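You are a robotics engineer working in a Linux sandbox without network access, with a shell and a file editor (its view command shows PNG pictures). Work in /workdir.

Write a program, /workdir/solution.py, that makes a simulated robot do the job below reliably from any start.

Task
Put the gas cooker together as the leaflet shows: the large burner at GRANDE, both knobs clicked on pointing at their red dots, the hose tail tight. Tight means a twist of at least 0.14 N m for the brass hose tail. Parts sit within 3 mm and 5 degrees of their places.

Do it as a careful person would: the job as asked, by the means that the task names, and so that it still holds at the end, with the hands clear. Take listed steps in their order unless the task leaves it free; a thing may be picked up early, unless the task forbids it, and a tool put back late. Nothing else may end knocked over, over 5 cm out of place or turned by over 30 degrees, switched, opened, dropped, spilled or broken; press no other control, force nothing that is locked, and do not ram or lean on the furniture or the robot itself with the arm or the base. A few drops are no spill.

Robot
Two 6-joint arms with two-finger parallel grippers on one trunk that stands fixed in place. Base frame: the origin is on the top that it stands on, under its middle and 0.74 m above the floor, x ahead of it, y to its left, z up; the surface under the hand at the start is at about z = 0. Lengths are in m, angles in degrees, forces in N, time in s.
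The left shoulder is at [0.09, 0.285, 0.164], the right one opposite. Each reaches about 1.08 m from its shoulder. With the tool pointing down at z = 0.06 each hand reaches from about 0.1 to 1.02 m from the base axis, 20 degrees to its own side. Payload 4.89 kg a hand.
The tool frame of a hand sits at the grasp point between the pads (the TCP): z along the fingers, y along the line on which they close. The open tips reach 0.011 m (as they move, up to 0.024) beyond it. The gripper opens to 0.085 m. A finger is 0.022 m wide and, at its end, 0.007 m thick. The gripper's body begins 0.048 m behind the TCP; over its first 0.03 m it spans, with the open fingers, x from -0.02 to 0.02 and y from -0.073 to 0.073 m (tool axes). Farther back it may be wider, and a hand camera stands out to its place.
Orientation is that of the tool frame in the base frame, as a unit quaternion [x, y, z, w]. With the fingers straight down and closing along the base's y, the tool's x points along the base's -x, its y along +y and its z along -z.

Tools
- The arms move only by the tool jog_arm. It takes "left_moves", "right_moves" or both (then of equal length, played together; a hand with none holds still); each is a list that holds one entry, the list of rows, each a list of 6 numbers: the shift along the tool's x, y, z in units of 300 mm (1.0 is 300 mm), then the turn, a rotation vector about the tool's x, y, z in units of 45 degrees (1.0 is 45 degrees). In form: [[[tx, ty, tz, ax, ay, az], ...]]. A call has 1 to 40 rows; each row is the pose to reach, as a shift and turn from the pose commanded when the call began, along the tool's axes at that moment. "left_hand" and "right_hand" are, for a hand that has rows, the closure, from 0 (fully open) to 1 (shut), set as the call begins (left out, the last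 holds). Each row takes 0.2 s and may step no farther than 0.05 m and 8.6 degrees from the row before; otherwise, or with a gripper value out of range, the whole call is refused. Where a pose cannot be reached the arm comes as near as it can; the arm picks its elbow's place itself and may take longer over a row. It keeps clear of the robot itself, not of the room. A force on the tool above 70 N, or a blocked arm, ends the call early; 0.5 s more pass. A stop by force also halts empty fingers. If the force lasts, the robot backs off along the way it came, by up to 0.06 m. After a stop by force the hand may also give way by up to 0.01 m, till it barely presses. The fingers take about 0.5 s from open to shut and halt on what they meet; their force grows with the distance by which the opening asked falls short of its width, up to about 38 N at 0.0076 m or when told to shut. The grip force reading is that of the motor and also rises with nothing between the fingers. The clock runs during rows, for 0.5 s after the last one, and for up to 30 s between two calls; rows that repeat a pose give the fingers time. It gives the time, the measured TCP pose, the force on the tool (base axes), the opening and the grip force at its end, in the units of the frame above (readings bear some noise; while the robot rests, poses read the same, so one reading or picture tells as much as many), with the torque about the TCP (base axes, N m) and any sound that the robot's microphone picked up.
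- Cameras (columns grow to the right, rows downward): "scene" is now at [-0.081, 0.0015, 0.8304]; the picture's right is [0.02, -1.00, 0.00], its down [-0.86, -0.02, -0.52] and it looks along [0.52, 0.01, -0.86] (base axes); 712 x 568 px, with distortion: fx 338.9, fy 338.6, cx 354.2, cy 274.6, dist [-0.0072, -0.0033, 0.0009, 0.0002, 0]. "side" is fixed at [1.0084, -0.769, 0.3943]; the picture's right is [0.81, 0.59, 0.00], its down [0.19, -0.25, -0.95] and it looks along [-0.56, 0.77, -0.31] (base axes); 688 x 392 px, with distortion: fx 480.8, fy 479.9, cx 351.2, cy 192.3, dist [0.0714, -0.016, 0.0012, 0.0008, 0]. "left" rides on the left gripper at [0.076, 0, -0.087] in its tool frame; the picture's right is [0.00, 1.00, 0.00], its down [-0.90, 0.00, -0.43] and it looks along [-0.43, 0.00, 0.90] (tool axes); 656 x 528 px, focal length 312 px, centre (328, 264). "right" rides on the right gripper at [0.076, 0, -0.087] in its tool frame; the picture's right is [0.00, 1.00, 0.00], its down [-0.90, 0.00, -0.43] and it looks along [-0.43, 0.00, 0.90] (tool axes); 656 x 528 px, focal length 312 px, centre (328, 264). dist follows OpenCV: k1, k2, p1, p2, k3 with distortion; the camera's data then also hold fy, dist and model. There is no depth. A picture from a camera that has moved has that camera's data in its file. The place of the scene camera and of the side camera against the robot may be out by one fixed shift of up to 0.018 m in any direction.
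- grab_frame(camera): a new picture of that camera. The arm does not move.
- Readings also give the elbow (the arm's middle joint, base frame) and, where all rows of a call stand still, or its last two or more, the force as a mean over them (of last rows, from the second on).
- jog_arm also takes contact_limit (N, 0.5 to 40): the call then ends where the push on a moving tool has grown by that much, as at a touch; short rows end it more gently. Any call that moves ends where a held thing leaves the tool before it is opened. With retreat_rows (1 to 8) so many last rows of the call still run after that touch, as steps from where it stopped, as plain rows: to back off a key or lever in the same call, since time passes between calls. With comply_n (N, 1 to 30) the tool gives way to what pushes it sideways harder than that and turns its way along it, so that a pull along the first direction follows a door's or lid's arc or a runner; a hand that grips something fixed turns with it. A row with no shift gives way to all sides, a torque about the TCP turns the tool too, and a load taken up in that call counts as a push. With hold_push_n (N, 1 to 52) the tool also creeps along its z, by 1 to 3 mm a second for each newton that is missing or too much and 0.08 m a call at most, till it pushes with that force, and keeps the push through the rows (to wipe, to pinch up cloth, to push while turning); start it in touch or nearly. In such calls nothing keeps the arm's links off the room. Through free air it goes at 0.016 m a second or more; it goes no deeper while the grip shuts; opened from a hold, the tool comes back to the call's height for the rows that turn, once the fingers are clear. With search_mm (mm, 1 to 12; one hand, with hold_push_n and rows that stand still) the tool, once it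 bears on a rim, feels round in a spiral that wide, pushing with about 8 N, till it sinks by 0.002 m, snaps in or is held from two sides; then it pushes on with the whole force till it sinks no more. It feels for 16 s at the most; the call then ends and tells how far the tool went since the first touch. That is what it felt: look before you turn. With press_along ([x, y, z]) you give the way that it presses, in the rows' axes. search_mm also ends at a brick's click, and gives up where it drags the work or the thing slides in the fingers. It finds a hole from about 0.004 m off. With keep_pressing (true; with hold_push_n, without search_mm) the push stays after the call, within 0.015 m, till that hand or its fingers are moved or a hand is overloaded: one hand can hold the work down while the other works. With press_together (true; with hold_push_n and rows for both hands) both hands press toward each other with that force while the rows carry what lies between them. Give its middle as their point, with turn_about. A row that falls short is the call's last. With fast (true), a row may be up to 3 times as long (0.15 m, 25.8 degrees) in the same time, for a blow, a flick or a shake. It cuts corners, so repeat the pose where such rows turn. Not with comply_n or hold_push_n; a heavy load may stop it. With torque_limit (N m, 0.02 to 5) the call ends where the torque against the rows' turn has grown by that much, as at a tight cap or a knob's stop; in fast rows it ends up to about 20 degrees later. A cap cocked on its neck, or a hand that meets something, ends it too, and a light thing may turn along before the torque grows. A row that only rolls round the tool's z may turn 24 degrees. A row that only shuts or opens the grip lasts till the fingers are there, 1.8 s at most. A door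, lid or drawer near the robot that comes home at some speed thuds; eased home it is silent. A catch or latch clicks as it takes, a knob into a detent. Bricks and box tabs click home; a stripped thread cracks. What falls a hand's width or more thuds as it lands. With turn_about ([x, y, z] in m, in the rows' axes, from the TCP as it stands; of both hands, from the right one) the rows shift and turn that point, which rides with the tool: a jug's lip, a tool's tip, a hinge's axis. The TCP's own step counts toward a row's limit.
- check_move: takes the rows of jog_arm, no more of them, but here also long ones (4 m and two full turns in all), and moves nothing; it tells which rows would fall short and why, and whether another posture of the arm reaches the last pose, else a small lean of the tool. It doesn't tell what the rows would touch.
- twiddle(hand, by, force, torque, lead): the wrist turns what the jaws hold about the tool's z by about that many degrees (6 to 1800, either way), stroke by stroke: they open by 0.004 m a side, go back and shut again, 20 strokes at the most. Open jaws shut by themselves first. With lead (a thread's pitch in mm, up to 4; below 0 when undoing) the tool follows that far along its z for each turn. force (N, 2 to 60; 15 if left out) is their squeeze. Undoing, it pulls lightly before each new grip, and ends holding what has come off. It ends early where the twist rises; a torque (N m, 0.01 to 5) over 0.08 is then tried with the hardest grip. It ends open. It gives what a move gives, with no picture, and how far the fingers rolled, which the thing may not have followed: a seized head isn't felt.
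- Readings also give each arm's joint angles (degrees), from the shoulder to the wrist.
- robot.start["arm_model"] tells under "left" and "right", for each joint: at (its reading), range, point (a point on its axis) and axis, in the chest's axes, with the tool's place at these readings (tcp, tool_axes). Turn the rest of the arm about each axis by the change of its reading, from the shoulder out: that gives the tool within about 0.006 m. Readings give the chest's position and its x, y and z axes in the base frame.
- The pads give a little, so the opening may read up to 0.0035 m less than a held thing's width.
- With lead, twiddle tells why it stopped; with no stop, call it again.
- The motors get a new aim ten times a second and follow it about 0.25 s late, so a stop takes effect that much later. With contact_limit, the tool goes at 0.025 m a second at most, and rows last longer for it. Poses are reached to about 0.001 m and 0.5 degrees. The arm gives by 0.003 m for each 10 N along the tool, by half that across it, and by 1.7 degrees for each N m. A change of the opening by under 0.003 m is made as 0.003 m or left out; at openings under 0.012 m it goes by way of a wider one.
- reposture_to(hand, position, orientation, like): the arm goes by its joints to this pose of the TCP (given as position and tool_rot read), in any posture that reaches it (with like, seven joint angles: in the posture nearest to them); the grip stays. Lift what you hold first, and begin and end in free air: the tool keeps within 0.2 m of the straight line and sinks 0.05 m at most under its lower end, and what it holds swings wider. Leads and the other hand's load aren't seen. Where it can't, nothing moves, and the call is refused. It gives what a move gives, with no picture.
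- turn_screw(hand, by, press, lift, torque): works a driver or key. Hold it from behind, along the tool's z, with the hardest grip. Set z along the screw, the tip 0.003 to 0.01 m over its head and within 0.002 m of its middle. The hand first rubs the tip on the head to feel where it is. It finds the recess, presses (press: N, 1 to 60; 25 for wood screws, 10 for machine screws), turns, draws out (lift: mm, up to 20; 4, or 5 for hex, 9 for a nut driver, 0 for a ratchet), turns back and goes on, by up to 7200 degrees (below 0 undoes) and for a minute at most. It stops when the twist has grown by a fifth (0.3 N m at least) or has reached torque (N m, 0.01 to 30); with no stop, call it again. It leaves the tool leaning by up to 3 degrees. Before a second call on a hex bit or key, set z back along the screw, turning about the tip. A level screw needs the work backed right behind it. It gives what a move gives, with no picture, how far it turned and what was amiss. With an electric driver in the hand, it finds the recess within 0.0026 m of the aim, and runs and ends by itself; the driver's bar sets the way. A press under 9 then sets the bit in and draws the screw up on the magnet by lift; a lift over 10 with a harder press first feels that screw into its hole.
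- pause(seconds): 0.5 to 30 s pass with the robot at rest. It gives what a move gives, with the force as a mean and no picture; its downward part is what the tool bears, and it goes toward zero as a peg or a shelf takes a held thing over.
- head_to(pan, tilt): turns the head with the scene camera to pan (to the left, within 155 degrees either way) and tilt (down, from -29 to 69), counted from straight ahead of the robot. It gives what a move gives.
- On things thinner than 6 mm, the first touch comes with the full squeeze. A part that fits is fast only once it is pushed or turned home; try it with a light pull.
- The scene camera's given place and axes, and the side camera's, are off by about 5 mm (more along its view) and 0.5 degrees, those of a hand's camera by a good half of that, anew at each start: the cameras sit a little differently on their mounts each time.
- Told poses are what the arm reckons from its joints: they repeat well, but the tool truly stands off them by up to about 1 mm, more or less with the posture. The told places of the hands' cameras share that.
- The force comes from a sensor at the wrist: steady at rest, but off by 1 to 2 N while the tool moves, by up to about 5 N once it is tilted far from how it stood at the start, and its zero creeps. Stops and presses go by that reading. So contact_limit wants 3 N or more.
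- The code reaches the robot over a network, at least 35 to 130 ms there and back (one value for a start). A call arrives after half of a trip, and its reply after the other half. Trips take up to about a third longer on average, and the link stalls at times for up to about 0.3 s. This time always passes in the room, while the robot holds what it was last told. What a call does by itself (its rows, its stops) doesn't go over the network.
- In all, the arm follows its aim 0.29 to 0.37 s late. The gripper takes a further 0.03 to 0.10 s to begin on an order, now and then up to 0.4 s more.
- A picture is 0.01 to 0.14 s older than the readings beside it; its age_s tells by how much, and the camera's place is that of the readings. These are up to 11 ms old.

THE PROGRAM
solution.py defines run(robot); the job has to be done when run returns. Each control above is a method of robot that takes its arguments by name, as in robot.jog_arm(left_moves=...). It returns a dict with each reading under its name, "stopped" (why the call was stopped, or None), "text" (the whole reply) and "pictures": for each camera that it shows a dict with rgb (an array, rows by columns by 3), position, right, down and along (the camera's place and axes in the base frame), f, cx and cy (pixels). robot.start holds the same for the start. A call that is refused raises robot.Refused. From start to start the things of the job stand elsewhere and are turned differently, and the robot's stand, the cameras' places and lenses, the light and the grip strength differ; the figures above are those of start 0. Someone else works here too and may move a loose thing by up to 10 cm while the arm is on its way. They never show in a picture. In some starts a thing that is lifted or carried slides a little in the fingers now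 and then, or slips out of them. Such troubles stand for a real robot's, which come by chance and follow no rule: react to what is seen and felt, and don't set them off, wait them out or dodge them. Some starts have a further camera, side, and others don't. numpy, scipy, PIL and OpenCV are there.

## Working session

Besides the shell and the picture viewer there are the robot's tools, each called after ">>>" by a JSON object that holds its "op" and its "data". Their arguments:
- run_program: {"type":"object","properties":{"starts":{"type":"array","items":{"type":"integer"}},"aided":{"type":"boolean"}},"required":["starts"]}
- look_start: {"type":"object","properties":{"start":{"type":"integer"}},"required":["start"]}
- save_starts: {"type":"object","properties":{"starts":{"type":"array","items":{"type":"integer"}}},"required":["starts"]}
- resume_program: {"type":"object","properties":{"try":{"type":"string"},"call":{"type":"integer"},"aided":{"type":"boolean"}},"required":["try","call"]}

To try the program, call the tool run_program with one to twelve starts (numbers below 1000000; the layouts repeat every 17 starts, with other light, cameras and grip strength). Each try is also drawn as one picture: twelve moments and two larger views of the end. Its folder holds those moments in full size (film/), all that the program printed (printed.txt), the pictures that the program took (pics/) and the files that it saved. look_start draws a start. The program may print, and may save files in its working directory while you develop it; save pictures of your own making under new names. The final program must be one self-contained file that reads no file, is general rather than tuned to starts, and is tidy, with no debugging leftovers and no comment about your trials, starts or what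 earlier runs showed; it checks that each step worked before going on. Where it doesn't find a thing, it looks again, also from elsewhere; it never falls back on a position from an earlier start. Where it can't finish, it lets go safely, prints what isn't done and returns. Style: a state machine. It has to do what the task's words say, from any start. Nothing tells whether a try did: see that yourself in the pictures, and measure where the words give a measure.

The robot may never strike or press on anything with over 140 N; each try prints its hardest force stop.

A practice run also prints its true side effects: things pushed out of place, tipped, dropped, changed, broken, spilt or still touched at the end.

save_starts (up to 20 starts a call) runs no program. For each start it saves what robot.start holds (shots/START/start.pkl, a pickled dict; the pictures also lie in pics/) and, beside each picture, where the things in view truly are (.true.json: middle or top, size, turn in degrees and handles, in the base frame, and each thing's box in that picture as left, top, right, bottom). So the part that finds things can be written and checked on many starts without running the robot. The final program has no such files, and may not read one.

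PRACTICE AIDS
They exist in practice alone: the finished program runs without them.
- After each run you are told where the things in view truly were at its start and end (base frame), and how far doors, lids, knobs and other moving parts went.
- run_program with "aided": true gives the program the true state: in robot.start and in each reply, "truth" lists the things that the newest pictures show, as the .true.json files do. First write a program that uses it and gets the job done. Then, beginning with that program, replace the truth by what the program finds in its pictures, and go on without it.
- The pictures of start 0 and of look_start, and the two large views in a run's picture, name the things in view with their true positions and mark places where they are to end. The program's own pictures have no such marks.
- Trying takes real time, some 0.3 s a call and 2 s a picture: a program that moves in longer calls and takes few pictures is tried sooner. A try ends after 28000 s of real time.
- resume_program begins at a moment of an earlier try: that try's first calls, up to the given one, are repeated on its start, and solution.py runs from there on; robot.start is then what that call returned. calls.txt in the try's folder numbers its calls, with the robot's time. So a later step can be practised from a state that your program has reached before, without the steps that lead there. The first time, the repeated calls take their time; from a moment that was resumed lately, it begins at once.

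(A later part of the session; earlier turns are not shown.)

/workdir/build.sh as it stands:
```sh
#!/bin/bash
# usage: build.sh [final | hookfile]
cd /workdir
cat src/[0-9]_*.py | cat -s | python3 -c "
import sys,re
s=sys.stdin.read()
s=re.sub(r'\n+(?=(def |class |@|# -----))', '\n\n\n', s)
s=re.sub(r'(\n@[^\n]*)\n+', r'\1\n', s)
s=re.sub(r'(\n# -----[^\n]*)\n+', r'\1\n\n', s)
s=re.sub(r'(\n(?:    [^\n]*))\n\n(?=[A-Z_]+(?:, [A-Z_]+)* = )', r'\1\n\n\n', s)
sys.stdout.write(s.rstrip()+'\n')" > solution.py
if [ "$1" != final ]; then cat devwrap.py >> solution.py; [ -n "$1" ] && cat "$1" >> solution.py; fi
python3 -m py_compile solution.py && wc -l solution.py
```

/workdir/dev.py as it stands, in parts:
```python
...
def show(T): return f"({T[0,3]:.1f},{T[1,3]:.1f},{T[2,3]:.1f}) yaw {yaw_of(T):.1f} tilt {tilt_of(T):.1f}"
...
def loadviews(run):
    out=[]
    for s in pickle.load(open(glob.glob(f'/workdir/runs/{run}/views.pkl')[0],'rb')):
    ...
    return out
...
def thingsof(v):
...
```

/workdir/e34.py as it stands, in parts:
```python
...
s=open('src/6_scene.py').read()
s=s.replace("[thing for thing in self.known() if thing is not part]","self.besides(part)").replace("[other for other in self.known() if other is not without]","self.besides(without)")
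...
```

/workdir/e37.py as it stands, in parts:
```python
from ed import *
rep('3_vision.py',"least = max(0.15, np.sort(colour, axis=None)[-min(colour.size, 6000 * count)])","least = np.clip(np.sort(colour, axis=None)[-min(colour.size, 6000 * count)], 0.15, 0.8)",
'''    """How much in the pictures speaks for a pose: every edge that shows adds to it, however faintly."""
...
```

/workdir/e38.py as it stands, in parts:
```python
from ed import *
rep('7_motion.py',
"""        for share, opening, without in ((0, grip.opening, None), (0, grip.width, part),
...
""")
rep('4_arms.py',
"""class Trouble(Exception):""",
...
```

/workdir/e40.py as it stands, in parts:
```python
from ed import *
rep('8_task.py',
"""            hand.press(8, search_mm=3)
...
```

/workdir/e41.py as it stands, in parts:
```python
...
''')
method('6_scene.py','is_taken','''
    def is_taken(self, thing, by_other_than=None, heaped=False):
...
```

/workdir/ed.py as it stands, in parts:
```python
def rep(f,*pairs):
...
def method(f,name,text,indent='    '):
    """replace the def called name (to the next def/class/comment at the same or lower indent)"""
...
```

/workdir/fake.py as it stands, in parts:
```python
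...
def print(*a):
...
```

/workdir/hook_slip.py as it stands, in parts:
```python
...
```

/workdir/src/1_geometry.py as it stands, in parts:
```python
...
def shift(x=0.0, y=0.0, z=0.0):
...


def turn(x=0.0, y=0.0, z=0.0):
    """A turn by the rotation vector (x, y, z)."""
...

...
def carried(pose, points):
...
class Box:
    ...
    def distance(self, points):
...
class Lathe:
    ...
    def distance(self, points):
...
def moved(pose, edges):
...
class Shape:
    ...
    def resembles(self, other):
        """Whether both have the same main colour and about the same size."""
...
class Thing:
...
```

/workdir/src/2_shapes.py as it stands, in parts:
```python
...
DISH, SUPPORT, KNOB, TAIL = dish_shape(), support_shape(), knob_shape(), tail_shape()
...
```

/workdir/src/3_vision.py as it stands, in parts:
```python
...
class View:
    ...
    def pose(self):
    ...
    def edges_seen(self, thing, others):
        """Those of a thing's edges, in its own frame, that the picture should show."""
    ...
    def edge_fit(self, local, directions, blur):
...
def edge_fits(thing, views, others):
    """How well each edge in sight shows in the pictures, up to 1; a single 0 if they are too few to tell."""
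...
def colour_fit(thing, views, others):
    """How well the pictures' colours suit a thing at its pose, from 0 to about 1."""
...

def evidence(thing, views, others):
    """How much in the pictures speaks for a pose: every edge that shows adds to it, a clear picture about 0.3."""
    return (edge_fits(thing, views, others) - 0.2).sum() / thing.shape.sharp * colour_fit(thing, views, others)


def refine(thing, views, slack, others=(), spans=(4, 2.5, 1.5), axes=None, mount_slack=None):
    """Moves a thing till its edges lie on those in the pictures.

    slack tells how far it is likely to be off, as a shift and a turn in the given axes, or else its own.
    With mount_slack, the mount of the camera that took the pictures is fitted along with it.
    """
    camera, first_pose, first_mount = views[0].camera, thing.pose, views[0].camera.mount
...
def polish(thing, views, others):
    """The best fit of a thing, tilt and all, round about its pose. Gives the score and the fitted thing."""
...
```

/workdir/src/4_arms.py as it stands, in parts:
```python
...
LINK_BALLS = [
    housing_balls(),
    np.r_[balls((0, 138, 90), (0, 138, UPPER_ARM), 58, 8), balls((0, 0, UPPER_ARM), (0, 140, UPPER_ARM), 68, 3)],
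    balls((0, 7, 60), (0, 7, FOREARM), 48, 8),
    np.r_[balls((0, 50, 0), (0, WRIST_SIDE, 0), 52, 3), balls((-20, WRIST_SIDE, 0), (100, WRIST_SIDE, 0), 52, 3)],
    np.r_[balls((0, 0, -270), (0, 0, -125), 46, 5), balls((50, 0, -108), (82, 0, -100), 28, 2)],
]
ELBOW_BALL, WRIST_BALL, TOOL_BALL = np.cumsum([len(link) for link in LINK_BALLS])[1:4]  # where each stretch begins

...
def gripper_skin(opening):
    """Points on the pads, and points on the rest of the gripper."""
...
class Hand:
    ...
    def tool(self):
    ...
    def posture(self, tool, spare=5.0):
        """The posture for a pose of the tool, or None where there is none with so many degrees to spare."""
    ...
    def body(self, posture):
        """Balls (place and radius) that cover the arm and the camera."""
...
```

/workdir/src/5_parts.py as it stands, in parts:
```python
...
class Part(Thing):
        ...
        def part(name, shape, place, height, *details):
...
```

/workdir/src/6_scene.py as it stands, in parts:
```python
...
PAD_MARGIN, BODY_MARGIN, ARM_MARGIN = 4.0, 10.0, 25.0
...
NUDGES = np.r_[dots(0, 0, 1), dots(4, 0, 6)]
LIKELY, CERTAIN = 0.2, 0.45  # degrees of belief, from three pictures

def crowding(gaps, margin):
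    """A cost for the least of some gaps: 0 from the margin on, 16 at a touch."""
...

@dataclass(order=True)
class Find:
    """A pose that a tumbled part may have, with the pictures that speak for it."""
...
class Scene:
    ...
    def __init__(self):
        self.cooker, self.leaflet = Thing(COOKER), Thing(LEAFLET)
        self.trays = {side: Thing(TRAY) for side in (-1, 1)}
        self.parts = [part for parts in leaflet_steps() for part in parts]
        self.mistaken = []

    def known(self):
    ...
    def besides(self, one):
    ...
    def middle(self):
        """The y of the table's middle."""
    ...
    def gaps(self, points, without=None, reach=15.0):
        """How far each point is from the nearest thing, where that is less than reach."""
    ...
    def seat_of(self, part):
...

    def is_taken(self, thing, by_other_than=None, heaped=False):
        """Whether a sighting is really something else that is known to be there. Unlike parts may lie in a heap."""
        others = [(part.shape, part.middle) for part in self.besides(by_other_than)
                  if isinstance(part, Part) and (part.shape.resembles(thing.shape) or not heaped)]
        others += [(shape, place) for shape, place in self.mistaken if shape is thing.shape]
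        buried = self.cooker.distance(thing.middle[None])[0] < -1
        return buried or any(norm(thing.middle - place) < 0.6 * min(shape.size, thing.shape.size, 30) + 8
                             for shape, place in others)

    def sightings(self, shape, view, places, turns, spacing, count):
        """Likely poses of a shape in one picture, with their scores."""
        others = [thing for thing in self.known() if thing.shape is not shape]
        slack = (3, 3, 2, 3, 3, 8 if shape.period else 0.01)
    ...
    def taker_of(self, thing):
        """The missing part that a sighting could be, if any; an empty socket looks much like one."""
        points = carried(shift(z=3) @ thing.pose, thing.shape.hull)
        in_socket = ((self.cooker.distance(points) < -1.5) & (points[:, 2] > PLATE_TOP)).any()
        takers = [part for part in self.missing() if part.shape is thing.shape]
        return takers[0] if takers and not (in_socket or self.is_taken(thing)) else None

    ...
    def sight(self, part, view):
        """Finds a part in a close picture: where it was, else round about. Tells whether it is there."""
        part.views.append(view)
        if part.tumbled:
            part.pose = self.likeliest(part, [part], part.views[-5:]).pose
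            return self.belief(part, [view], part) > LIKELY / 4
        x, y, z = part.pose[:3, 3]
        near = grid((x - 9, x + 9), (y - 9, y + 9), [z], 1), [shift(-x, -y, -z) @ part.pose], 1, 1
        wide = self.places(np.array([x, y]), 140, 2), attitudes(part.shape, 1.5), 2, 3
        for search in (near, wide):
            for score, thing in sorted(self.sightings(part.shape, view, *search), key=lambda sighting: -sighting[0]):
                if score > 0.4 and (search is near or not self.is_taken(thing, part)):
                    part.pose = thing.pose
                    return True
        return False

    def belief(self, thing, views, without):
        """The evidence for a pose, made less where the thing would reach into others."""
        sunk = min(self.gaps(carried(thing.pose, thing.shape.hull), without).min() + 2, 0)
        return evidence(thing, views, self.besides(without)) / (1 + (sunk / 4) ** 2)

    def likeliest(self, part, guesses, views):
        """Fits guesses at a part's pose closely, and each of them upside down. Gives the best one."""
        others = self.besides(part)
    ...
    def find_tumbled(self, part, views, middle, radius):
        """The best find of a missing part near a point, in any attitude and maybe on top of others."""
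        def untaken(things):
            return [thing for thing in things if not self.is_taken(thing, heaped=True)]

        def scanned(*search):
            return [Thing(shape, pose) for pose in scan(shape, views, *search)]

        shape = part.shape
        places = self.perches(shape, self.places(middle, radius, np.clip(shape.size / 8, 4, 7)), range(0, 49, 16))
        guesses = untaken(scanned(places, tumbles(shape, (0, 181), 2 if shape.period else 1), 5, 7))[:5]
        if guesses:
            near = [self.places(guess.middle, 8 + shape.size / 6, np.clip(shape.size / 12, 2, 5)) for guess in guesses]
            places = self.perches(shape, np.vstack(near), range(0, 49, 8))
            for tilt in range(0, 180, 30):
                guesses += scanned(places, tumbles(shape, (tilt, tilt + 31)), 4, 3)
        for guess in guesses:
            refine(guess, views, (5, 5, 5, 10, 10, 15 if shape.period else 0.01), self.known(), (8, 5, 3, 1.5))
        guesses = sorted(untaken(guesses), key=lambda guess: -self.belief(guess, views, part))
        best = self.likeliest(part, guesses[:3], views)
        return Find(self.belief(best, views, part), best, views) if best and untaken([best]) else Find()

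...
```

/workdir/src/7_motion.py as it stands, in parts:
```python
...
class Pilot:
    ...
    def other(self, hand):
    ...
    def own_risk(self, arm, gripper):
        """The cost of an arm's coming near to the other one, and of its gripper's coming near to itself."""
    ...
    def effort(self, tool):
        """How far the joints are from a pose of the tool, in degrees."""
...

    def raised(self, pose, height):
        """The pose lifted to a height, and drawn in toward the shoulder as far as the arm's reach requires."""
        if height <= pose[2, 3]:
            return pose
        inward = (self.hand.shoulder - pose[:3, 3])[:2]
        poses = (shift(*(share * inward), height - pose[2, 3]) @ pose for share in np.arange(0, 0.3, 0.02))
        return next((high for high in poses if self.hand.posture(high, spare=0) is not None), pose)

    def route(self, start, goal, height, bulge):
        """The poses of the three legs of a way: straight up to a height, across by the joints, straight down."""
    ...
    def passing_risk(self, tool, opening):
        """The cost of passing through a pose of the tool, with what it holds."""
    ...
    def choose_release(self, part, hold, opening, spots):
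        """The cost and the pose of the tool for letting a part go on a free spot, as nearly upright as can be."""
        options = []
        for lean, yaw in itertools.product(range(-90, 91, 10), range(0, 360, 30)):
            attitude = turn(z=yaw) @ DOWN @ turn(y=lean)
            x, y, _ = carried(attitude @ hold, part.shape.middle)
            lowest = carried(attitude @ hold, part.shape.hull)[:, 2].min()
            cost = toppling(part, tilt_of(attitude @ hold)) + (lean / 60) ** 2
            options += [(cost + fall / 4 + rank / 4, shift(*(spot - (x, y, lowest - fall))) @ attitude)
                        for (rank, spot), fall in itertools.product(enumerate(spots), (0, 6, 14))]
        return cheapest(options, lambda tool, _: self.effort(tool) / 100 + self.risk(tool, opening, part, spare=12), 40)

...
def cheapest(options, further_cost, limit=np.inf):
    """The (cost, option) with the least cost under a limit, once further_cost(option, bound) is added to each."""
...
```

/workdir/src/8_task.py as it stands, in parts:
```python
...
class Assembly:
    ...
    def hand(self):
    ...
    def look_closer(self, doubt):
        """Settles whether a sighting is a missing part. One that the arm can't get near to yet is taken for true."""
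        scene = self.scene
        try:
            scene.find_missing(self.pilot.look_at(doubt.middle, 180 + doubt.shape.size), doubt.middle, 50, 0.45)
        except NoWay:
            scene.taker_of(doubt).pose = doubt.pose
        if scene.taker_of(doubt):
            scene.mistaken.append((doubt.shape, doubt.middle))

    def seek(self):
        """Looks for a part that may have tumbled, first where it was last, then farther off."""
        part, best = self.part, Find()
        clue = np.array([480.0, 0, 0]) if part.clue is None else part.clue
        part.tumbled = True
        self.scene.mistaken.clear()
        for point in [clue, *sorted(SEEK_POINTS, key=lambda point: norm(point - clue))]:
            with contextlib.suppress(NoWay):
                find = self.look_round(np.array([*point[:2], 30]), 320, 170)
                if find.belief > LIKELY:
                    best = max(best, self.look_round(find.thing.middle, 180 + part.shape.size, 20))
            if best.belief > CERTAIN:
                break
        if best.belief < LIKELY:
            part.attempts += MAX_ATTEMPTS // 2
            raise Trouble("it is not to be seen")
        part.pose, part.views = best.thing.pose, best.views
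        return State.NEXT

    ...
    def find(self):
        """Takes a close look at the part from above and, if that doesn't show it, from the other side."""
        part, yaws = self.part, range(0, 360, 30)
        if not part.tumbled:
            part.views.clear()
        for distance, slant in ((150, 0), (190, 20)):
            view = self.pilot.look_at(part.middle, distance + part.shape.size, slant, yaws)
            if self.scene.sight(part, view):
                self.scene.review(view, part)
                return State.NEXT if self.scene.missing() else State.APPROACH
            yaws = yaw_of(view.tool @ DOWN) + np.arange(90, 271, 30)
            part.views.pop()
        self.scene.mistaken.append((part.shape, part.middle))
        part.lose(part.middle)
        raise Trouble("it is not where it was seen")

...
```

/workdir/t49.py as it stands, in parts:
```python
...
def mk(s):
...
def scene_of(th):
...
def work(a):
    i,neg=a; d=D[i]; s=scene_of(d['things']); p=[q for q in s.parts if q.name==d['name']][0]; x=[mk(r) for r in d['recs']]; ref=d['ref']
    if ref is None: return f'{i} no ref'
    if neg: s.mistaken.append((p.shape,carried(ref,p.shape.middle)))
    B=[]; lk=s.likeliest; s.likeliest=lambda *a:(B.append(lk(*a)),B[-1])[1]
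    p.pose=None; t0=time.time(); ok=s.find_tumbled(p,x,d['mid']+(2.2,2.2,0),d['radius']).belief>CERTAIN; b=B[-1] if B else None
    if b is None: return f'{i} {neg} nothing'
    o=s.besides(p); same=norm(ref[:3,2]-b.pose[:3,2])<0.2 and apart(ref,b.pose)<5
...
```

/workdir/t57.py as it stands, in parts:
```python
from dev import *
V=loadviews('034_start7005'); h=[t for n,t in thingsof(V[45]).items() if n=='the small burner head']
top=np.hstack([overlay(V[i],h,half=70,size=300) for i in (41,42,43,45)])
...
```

View /workdir/view/b034.png

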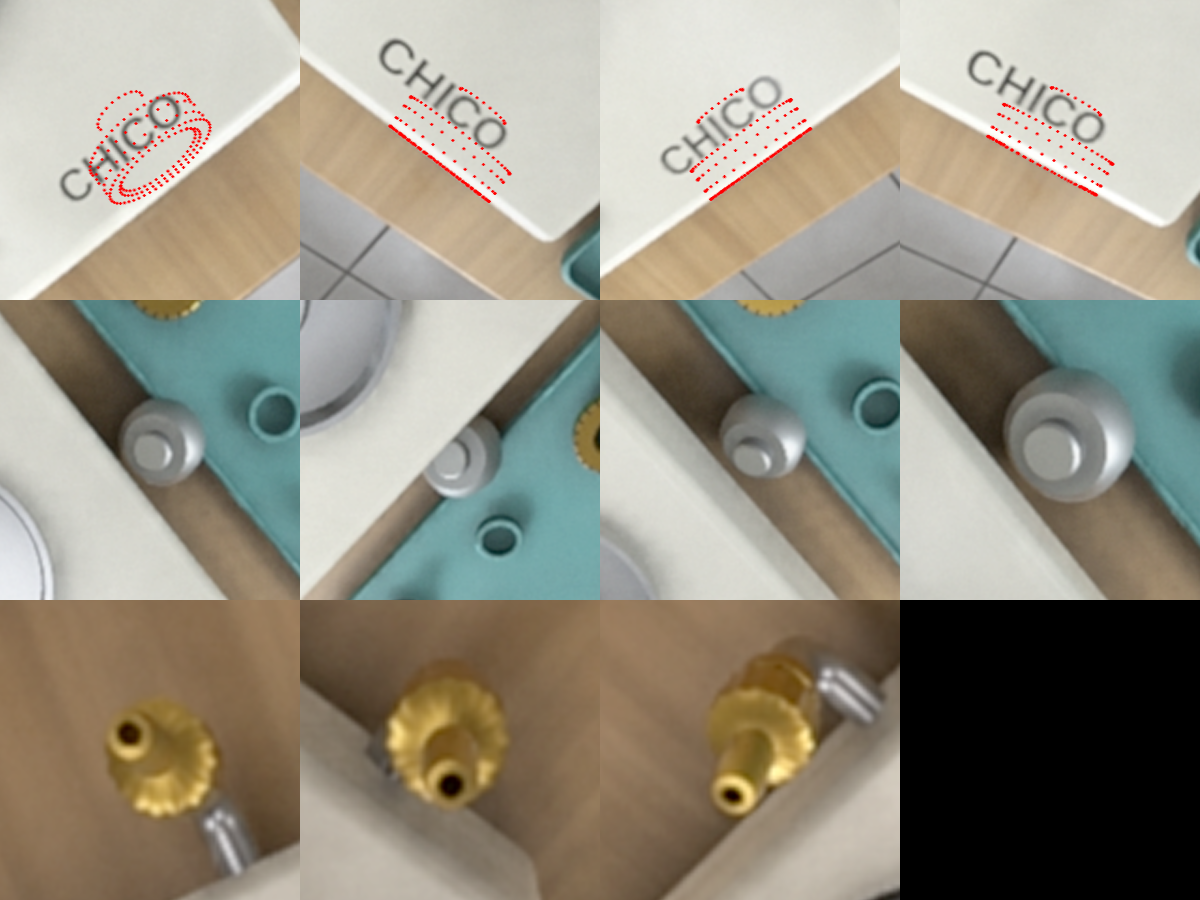

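```bash
cd /workdir && cat >> t56.py <<'EOF'
    up,ac,dn=p.route(T,G,210,np.zeros(6)); print(len(up),len(ac),len(dn))
    for x in ac[::12]:
        po=p.hand.posture(x,-5); pads,rest=(carried(x,k) for k in gripper_skin(22)); arm=p.hand.body(po); gr=np.pad(np.r_[pads[::4],rest],((0,0),(0,1)))
        print(x[:3,3].round(),po.round(),round(p.passing_risk(x,22.4)),round(p.own_risk(arm,np.r_[pads[::4],rest])),(s.gaps(arm[:,:3],part,80)-arm[:,3]).min().round(),(s.gaps(arm[:,:3],part,80)-arm[:,3]).argmin())
    print(show(s.leaflet.pose))
EOF
python3 t56.py | tail -22
cat > t58.py <<'EOF'
from t56 import *
from t49 import mk
D=pickle.load(open('seekset.pkl','rb')); D=D[:68]
def aim(v):
    d=v.tool[:3,:3]@carried(turn(y=-11),np.array([0,0,1.])); e=v.pose[:3,3]; return e+d*(30-e[2])/d[2]
for run in sorted(glob.glob('runs/034_start*')):
    recs=pickle.load(open(run+'/views.pkl','rb')); i=0
    while i<len(recs):
        st=recs[i]['state']
        if st.startswith('SEEK') and not recs[i-1]['state'].startswith('SEEK'):
            name=st[5:]; nxt=[r for r in recs[i:] if r['state']=='APPROACH '+name]
            class W: rec=recs[i]
            things={a:t.pose for a,t in thingsof(W).items()}; V=[mk(r) for r in recs[i:i+3]]
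            ref=dict(nxt[0]['things'])[name] if nxt else polish(Thing(TAIL,shift(378,99,73)),V,[])[1].pose
            if '7005' in run and 'head' in name and i<89: ref=dict(recs[90]['things'])[name]
            if not('7005' in run and 40<i<89) and not('7004' in run and i>125):
                D.append(dict(run=run,name=name,recs=recs[i:i+3],things=things,mid=aim(V[0]),ref=ref,radius=170)); print(len(D)-1,run[-4:],i,name,show(ref))
        i+=1
pickle.dump(D,open('seekset.pkl','wb'))
EOF
python3 t58.py; sort -t b -k3 t49neg.txt | grep -E " b0\.[2-9]" | cut -c1-80
```

```text
260 [0, 18, 0]
320 [0, 18, 0]
400 [0, 18, 0]
500 [0, 18, 0]
20 190 21
[591. 305. 209.] [  1.   3. 113. -15.  -6.   0.] 0 0 19.0 72
[588. 320. 194.] [ -3.   4. 113. -11.  -2.  -2.] 0 0 13.0 8
[583. 333. 182.] [ -6.   4. 113.  -7.   2.  -5.] 8 0 3.0 8
[578. 346. 172.] [-10.   5. 112.  -3.   6.  -7.] 16 0 -0.0 11
[574. 357. 165.] [-13.   6. 112.   1.  11.  -9.] 10 0 2.0 14
[569. 368. 159.] [-17.   6. 112.   5.  15. -12.] 7 0 3.0 17
[566. 379. 156.] [-20.   7. 111.   9.  19. -14.] 8 0 3.0 20
[563. 390. 156.] [-24.   8. 111.  13.  23. -17.] 12 0 2.0 23
[562. 402. 157.] [-27.   9. 111.  17.  27. -19.] 9 0 2.0 26
[561. 414. 160.] [-31.   9. 110.  21.  31. -21.] 10 0 2.0 26
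[562. 428. 165.] [-34.  10. 110.  25.  35. -24.] 17 0 -0.0 29
[564. 443. 171.] [-37.  11. 110.  29.  40. -26.] 16 0 -0.0 32
[567. 461. 179.] [-41.  11. 109.  33.  44. -29.] 12 0 1.0 35
[570. 481. 187.] [-44.  12. 109.  37.  48. -31.] 8 0 3.0 38
[574. 503. 195.] [-48.  13. 109.  41.  52. -33.] 2 0 7.0 38
[577. 529. 204.] [-51.  14. 108.  45.  56. -36.] 0 0 15.0 41
(281.9,26.9,0.0) yaw 6.3 tilt 0.0
68 7000 40 the small flame ring (446.3,248.1,8.7) yaw 1.2 tilt 21.7
69 7000 60 the large burner's pan support (464.7,-178.3,40.5) yaw 84.4 tilt 38.7
70 7000 72 the small burner's pan support (443.2,356.1,57.3) yaw 175.3 tilt 179.7
71 7000 80 the small burner's pan support (476.9,429.4,63.8) yaw 80.3 tilt 103.0
72 7001 41 the small flame ring (444.8,221.8,3.7) yaw -0.0 tilt 0.9
73 7001 61 the large burner's pan support (595.9,-100.8,44.7) yaw 8.5 tilt 48.7
74 7001 73 the small burner's pan support (460.8,266.8,4.0) yaw 66.7 tilt 0.2
75 7001 85 the large burner's knob (562.8,-163.2,65.9) yaw 133.4 tilt 0.7
76 7002 25 the small burner's drip dish (524.2,195.6,65.8) yaw 0.0 tilt 0.5
77 7002 53 the small burner cap (377.8,292.2,4.0) yaw -0.2 tilt 4.8
78 7002 85 the hose tail (603.8,306.2,19.2) yaw -7.9 tilt 105.5
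79 7003 30 the small burner head (504.0,264.1,4.6) yaw 0.4 tilt 3.4
80 7003 55 the small burner cap (438.6,159.7,86.2) yaw -121.5 tilt 160.8
81 7003 63 the small burner cap (555.5,158.9,66.5) yaw 1.3 tilt 1.7
82 7003 83 the small burner's pan support (462.3,223.4,62.0) yaw 12.1 tilt 96.3
83 7004 29 the small burner's drip dish (563.8,282.4,11.5) yaw -0.3 tilt 9.3
84 7004 50 the small burner head (504.6,243.6,9.5) yaw 61.1 tilt 40.0
85 7004 74 the small flame ring (444.3,225.3,4.2) yaw 0.4 tilt 1.3
86 7004 95 the large burner's pan support (491.4,-287.4,10.5) yaw 88.2 tilt 5.8
87 7004 119 the hose tail (378.4,99.2,73.2) yaw 0.0 tilt 0.0
88 7005 26 the small burner's drip dish (551.2,189.2,19.4) yaw -0.0 tilt 18.6
89 7005 38 the small burner head (509.5,150.9,29.8) yaw 2.6 tilt 155.1
90 7005 91 the small burner head (509.8,460.9,0.5) yaw -1.2 tilt 0.6
91 7005 119 the small burner cap (398.0,178.3,5.5) yaw -5.4 tilt 10.4
92 7005 139 the small burner's pan support (409.3,319.2,4.6) yaw 2.4 tilt 0.3
93 7006 22 the large burner's drip dish (494.7,-171.8,70.3) yaw -0.0 tilt 5.8
94 7006 47 the large flame ring (444.2,-278.3,4.2) yaw 0.0 tilt 0.9
95 7006 85 the small burner's knob (580.2,271.3,4.2) yaw 119.4 tilt 0.4
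15 NEG dish NOT DIFF 86 52 t87 b0.26 m0.33 0.06 0.69 0.72 gap0 53s
16 NEG head NOT DIFF 178 30 t131 b0.29 m0.41 0.14 0.44 0.55 gap5 49s
21 NEG cap NOT DIFF 26 162 t139 b0.30 m0.26 0.33 0.48 0.08 gap10 69s
26 NEG dish NOT DIFF 79 114 t132 b0.42 m0.54 0.14 0.72 0.65 gap8 103s
27 NEG dish NOT DIFF 179 51 t62 b0.32 m0.50 0.82 0.28 0.30 gap-2 96s
29 NEG head NOT DIFF 206 41 t131 b0.22 m0.36 0.00 0.44 0.59 gap17 63s
32 NEG cap yes DIFF 83 53 t170 b0.77 m0.52 0.81 0.41 0.42 gap-2 121s
33 NEG cap NOT DIFF 169 1 t55 b0.26 m0.30 0.31 0.26 0.33 gap1 103s
4 NEG head NOT DIFF 176 33 t131 b0.37 m0.48 0.12 0.62 0.59 gap12 42s
42 NEG head NOT DIFF 33 35 t31 b0.23 m0.28 0.26 0.23 0.38 gap0 105s
43 NEG dish NOT DIFF 119 12 t128 b0.25 m0.35 0.07 0.70 0.60 gap14 48s
46 NEG head NOT DIFF 175 2 t129 b0.30 m0.37 0.03 0.47 0.60 gap4 120s
47 NEG head NOT DIFF 191 2 t129 b0.31 m0.39 0.00 0.52 0.63 gap3 117s
48 NEG head NOT DIFF 165 178 t73 b0.20 m0.36 0.49 0.19 0.30 gap-3 72s
49 NEG head NOT DIFF 213 160 t109 b0.32 m0.42 0.10 0.57 0.62 gap27 55s
5 NEG head NOT DIFF 184 37 t131 b0.35 m0.48 0.11 0.62 0.55 gap3 51s
59 NEG head NOT DIFF 35 34 t78 b0.24 m0.37 0.48 0.37 0.24 gap-1 44s
64 NEG head NOT DIFF 167 145 t62 b0.27 m0.50 0.30 0.57 0.64 gap-6 50s
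65 NEG head NOT DIFF 168 152 t109 b0.27 m0.48 0.10 0.63 0.60 gap-4 41s
22 NEG knob NOT DIFF 154 27 t104 b0.20 m0.34 0.29 0.00 0.39 gap-2 139s
23 NEG knob NOT DIFF 58 25 t68 b0.21 m0.29 0.29 0.32 0.27 gap-3 168s
```

```bash
cd /workdir && cat > e42.py <<'EOF'
from ed import *
rep('3_vision.py',
'''def evidence(thing, views, others):
    """How much in the pictures speaks for a pose: every edge that shows adds to it, a clear picture about 0.3."""
    return (edge_fits(thing, views, others) - 0.2).sum() / thing.shape.sharp * colour_fit(thing, views, others)
''',
'''def evidence(thing, views, others):
    """How much in the pictures speaks for a pose, about 0.3 for each clear one. Edges that coincide count as one."""
    total = 0.0
    for view in views:
        local = moved(inv(view.pose) @ thing.pose, view.edges_seen(thing, others))
        if len(local):
            flat = local[:, :2] * local[:, 2].mean() / local[:, 2:3]
            fits = view.edge_fit(local[None, :, :3], local[None, :, 3:], 1.0)[0]
            total += ((fits - 0.2) / (cdist(flat, flat) < 1.2).sum(1)).sum()
    return total / thing.shape.sharp * colour_fit(thing, views, others)
''')
EOF
cp -r src bak/src_034; python3 e42.py
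cat > t59.py <<'EOF'
from t49 import *
def old(t,x,o): return (edge_fits(t,x,o)-0.2).sum()/t.shape.sharp*colour_fit(t,x,o)
R={}
for i,d in enumerate(D):
    if d['ref'] is None: continue
    s=scene_of(d['things']); p=[q for q in s.parts if q.name==d['name']][0]; x=[mk(r) for r in d['recs']]; p.pose=None
    t=Thing(p.shape,d['ref']); o=s.known(); refine(t,x,(3,3,3,8,8,8 if t.shape.period else .01),o)
    R.setdefault(d['name'].split()[-1],[]).append(f"{i}:{old(t,x,o):.2f}/{evidence(t,x,o):.2f}/g{s.gaps(carried(t.pose,t.shape.hull),p).min():.0f}".replace('0.','.'))
    if i==89:
        t=Thing(p.shape,dict(pickle.load(open('runs/034_start7005/views.pkl','rb'))[45]['things'])[d['name']]); x=loadviews('034_start7005')[41:44]; t=polish(t,x,o)[1]; print('phantom',old(t,x,o),evidence(t,x,o),[evidence(t,[v],o) for v in x])
for k,v in R.items(): print(k,*v)
EOF
python3 t59.py
```

```text
phantom 0.5455271166159141 0.19478593261892238 [np.float64(0.029617993259452854), np.float64(0.08170222543851702), np.float64(0.08259663230570134)]
support 0:.72/.68/g0 1:.67/.64/g-1 12:.71/.68/g-0 13:.98/.91/g0 25:.79/.78/g0 44:1.16/.97/g-0 45:1.20/1.02/g1 61:1.19/1.00/g-0 62:1.12/.95/g0 69:.97/.95/g-1 70:1.03/1.01/g0 71:.66/.58/g0 73:.80/.72/g-0 74:1.13/.99/g0 82:.62/.58/g2 86:1.14/.95/g0 92:1.16/.93/g0
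dish 2:1.25/1.24/g-1 3:1.18/1.18/g1 14:.93/.93/g-1 15:1.21/1.20/g-0 26:1.22/1.21/g-1 27:1.23/1.22/g-0 43:1.44/1.44/g-0 60:1.52/1.51/g-0 67:1.40/1.40/g-1 76:1.14/1.14/g-1 83:1.44/1.43/g0 88:1.39/1.39/g-1 93:1.35/1.34/g-1
head 4:1.38/1.20/g-0 5:1.29/1.14/g-0 16:1.28/1.12/g-0 17:1.15/1.05/g-0 28:1.35/1.16/g0 29:1.32/1.19/g-1 42:1.22/1.02/g0 46:1.30/1.20/g0 47:1.29/1.19/g0 48:.96/.84/g1 49:1.10/1.00/g0 59:1.24/1.06/g1 63:1.33/1.24/g1 64:.93/.85/g2 65:.79/.70/g0 66:1.34/1.25/g1 79:1.36/1.19/g0 84:.57/.43/g-1 89:.50/.44/g-1 90:1.32/1.16/g-0
ring 6:1.21/1.02/g-1 18:1.26/1.06/g-1 19:1.15/.97/g-0 30:1.22/1.05/g-1 35:1.27/1.03/g-0 36:1.22/1.01/g0 40:.73/.59/g-1 52:1.07/.90/g-0 53:1.06/.90/g-0 57:.80/.66/g-1 68:1.08/.91/g-0 72:1.26/1.04/g-0 85:1.27/1.07/g-0 94:1.31/1.07/g-1
cap 7:.99/.78/g-2 8:.90/.69/g1 20:.94/.76/g0 21:.71/.58/g-2 31:.95/.62/g-2 32:.53/.43/g-0 33:.77/.66/g-2 37:.84/.58/g-1 41:.60/.49/g-1 50:.71/.65/g-2 54:.78/.56/g-1 58:.70/.58/g-1 77:.65/.46/g0 80:1.35/1.11/g2 81:1.09/.71/g1 91:.58/.52/g0
knob 9:.40/.29/g-2 10:.81/.65/g-0 22:.87/.67/g1 23:.98/.78/g0 34:1.10/.93/g1 38:.55/.52/g-2 39:1.08/.92/g1 51:.98/.86/g0 55:.71/.60/g-2 56:1.05/.92/g0 75:1.10/.86/g0 95:1.05/.93/g-0
tail 11:.71/.61/g1 24:1.27/1.05/g1 78:.55/.34/g1 87:1.44/.86/g-1
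```

```bash
cd /workdir && cat > e43.py <<'EOF'
from ed import *
rep('6_scene.py','LIKELY, CERTAIN = 0.2, 0.45','LIKELY, CERTAIN = 0.16, 0.38')
method('6_scene.py','is_taken','''
    def is_taken(self, thing, by_other_than=None, heaped=False):
        """Whether a sighting is really another part that is known to be there. Unlike parts may lie in a heap."""
        others = [part for part in self.besides(by_other_than)
                  if isinstance(part, Part) and (part.shape.resembles(thing.shape) or not heaped)]
        buried = self.cooker.distance(thing.middle[None])[0] < -1
        return buried or any(coincide(thing, other) for other in others)

    def was_mistaken(self, thing):
        """Whether a sighting like this one has proved false before."""
        return any(other.shape is thing.shape and coincide(thing, other) for other in self.mistaken)
''')
rep('6_scene.py',
'''@dataclass(order=True)
class Find:''',
'''def coincide(first, second):
    """Whether two things are too near each other to be two."""
    return norm(first.middle - second.middle) < 0.6 * min(first.shape.size, second.shape.size, 30) + 8


@dataclass(order=True)
class Find:''',
"        self.mistaken = []\n","        self.mistaken = []  # sightings that have proved false\n",
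"not (in_socket or self.is_taken(thing)) else None","not (in_socket or self.is_taken(thing) or self.was_mistaken(thing)) else None",
"(search is near or not self.is_taken(thing, part)):","(search is near or not (self.is_taken(thing, part) or self.was_mistaken(thing))):",
'''        for guess in guesses:
            refine(guess, views, (5, 5, 5, 10,''',
'''        if norm(self.seat_of(part)[:2, 3] - middle[:2]) < radius:
            guesses.append(Thing(shape, shift(z=2) @ self.seat_of(part)))
        for guess in guesses:
            refine(guess, views, (5, 5, 5, 10,''')
method('6_scene.py','belief','''
    def belief(self, thing, views, without):
        """The evidence for a pose, made less where the thing would reach into others or float, or has proved false."""
        gap = self.gaps(carried(thing.pose, thing.shape.hull), without).min()
        doubt = (min(gap + 2, 0) / 4) ** 2 + 0.6 * (gap > 9) + 0.6 * self.was_mistaken(thing)
        return evidence(thing, views, self.besides(without)) / (1 + doubt)
''')
rep('8_task.py',
"scene.mistaken.append((doubt.shape, doubt.middle))","scene.mistaken.append(doubt)",
"self.scene.mistaken.append((part.shape, part.middle))","self.scene.mistaken.append(Thing(part.shape, part.pose))",
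'''        part.tumbled = True
        self.scene.mistaken.clear()
''','''        if not part.tumbled:
            self.scene.mistaken.clear()
        part.tumbled = True
''')
rep('4_arms.py',
"ELBOW_BALL, WRIST_BALL, TOOL_BALL = np.cumsum([len(link) for link in LINK_BALLS])[1:4]  # where each stretch begins",
"# The first ball of each link after the housing.\nARM_BALL, ELBOW_BALL, WRIST_BALL, TOOL_BALL = np.cumsum([len(link) for link in LINK_BALLS])[:4]")
rep('7_motion.py',
'''    def raised(self, pose, height):''',
'''    def swinging_risk(self, tool):
        """The cost of what the housing passes, at whatever height the arm swings round to a pose of the tool."""
        postures = np.linspace(self.hand.posture(self.hand.tool, spare=-5), self.hand.posture(tool), 7)[1:-1]
        housings = np.vstack([self.hand.body(posture)[:ARM_BALL] for posture in postures])
        return 3 * crowding(self.scene.gaps(housings[:, :3], reach=30) - housings[:, 3], BODY_MARGIN)

    def raised(self, pose, height):''',
'''as nearly upright as can be."""
        options = []
''','''as nearly upright as can be."""
        def risk(tool, bound):
            cost = self.effort(tool) / 100 + self.risk(tool, opening, part, spare=12)
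            return cost + (self.swinging_risk(tool) if cost < bound else 0)

        options = []
''',
"        return cheapest(options, lambda tool, _: self.effort(tool) / 100 + self.risk(tool, opening, part, spare=12), 40)","        return cheapest(options, risk, 40)")
EOF
python3 e43.py; grep -n "mistaken" src/*.py | cut -c1-140
sed -i 's/if neg: s.mistaken.append((p.shape,carried(ref,p.shape.middle)))/if neg: it=s.is_taken; s.is_taken=lambda t,*a,**k: it(t,*a,**k) or coincide(t,Thing(p.shape,ref))/' t49.py
python3 t56.py 2>&1 | sed -n 9,20p
```

```text
src/6_scene.py:38:        self.mistaken = []  # sightings that have proved false
src/6_scene.py:196:    def was_mistaken(self, thing):
src/6_scene.py:198:        return any(other.shape is thing.shape and coincide(thing, other) for other in self.mistaken)
src/6_scene.py:212:        return takers[0] if takers and not (in_socket or self.is_taken(thing) or self.was_mistaken(thing)) else None
src/6_scene.py:247:                if score > 0.4 and (search is near or not (self.is_taken(thing, part) or self.was_mistaken(thing))):
src/6_scene.py:255:        doubt = (min(gap + 2, 0) / 4) ** 2 + 0.6 * (gap > 9) + 0.6 * self.was_mistaken(thing)
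src/8_task.py:137:            scene.mistaken.append(doubt)
src/8_task.py:144:            self.scene.mistaken.clear()
src/8_task.py:245:        self.scene.mistaken.append(Thing(part.shape, part.pose))
9.184240846450052 [281.74 509.3   23.54] [-0.47  0.81 -0.34] [  0.94  17.63 123.94 -15.59  -6.37   0.45] [ -4.57  21.34 142.9   49.72 -58.06  35.72] 20.00000000000001
0.06406684946021375 0.8695340813246617
0 [0, 1050, 0]
110 [0, 1, 1]
140 [0, 1, 1]
170 [0, 1, 1]
210 [0, 1, 1]
260 [0, 1, 1]
320 [0, 1, 1]
400 [0, 1, 1]
500 [0, 1, 1]
20 156 21
```

```bash
cd /workdir && ./build.sh hook_slip.py && python3 lint.py | head; (nohup sh -c "python3 t49.py pos > t49pos.txt 2>&1; python3 t49.py neg > t49neg.txt 2>&1" >/dev/null 2>&1 &)
```

```text
2146 solution.py
unused arg DEVHOOK a
```

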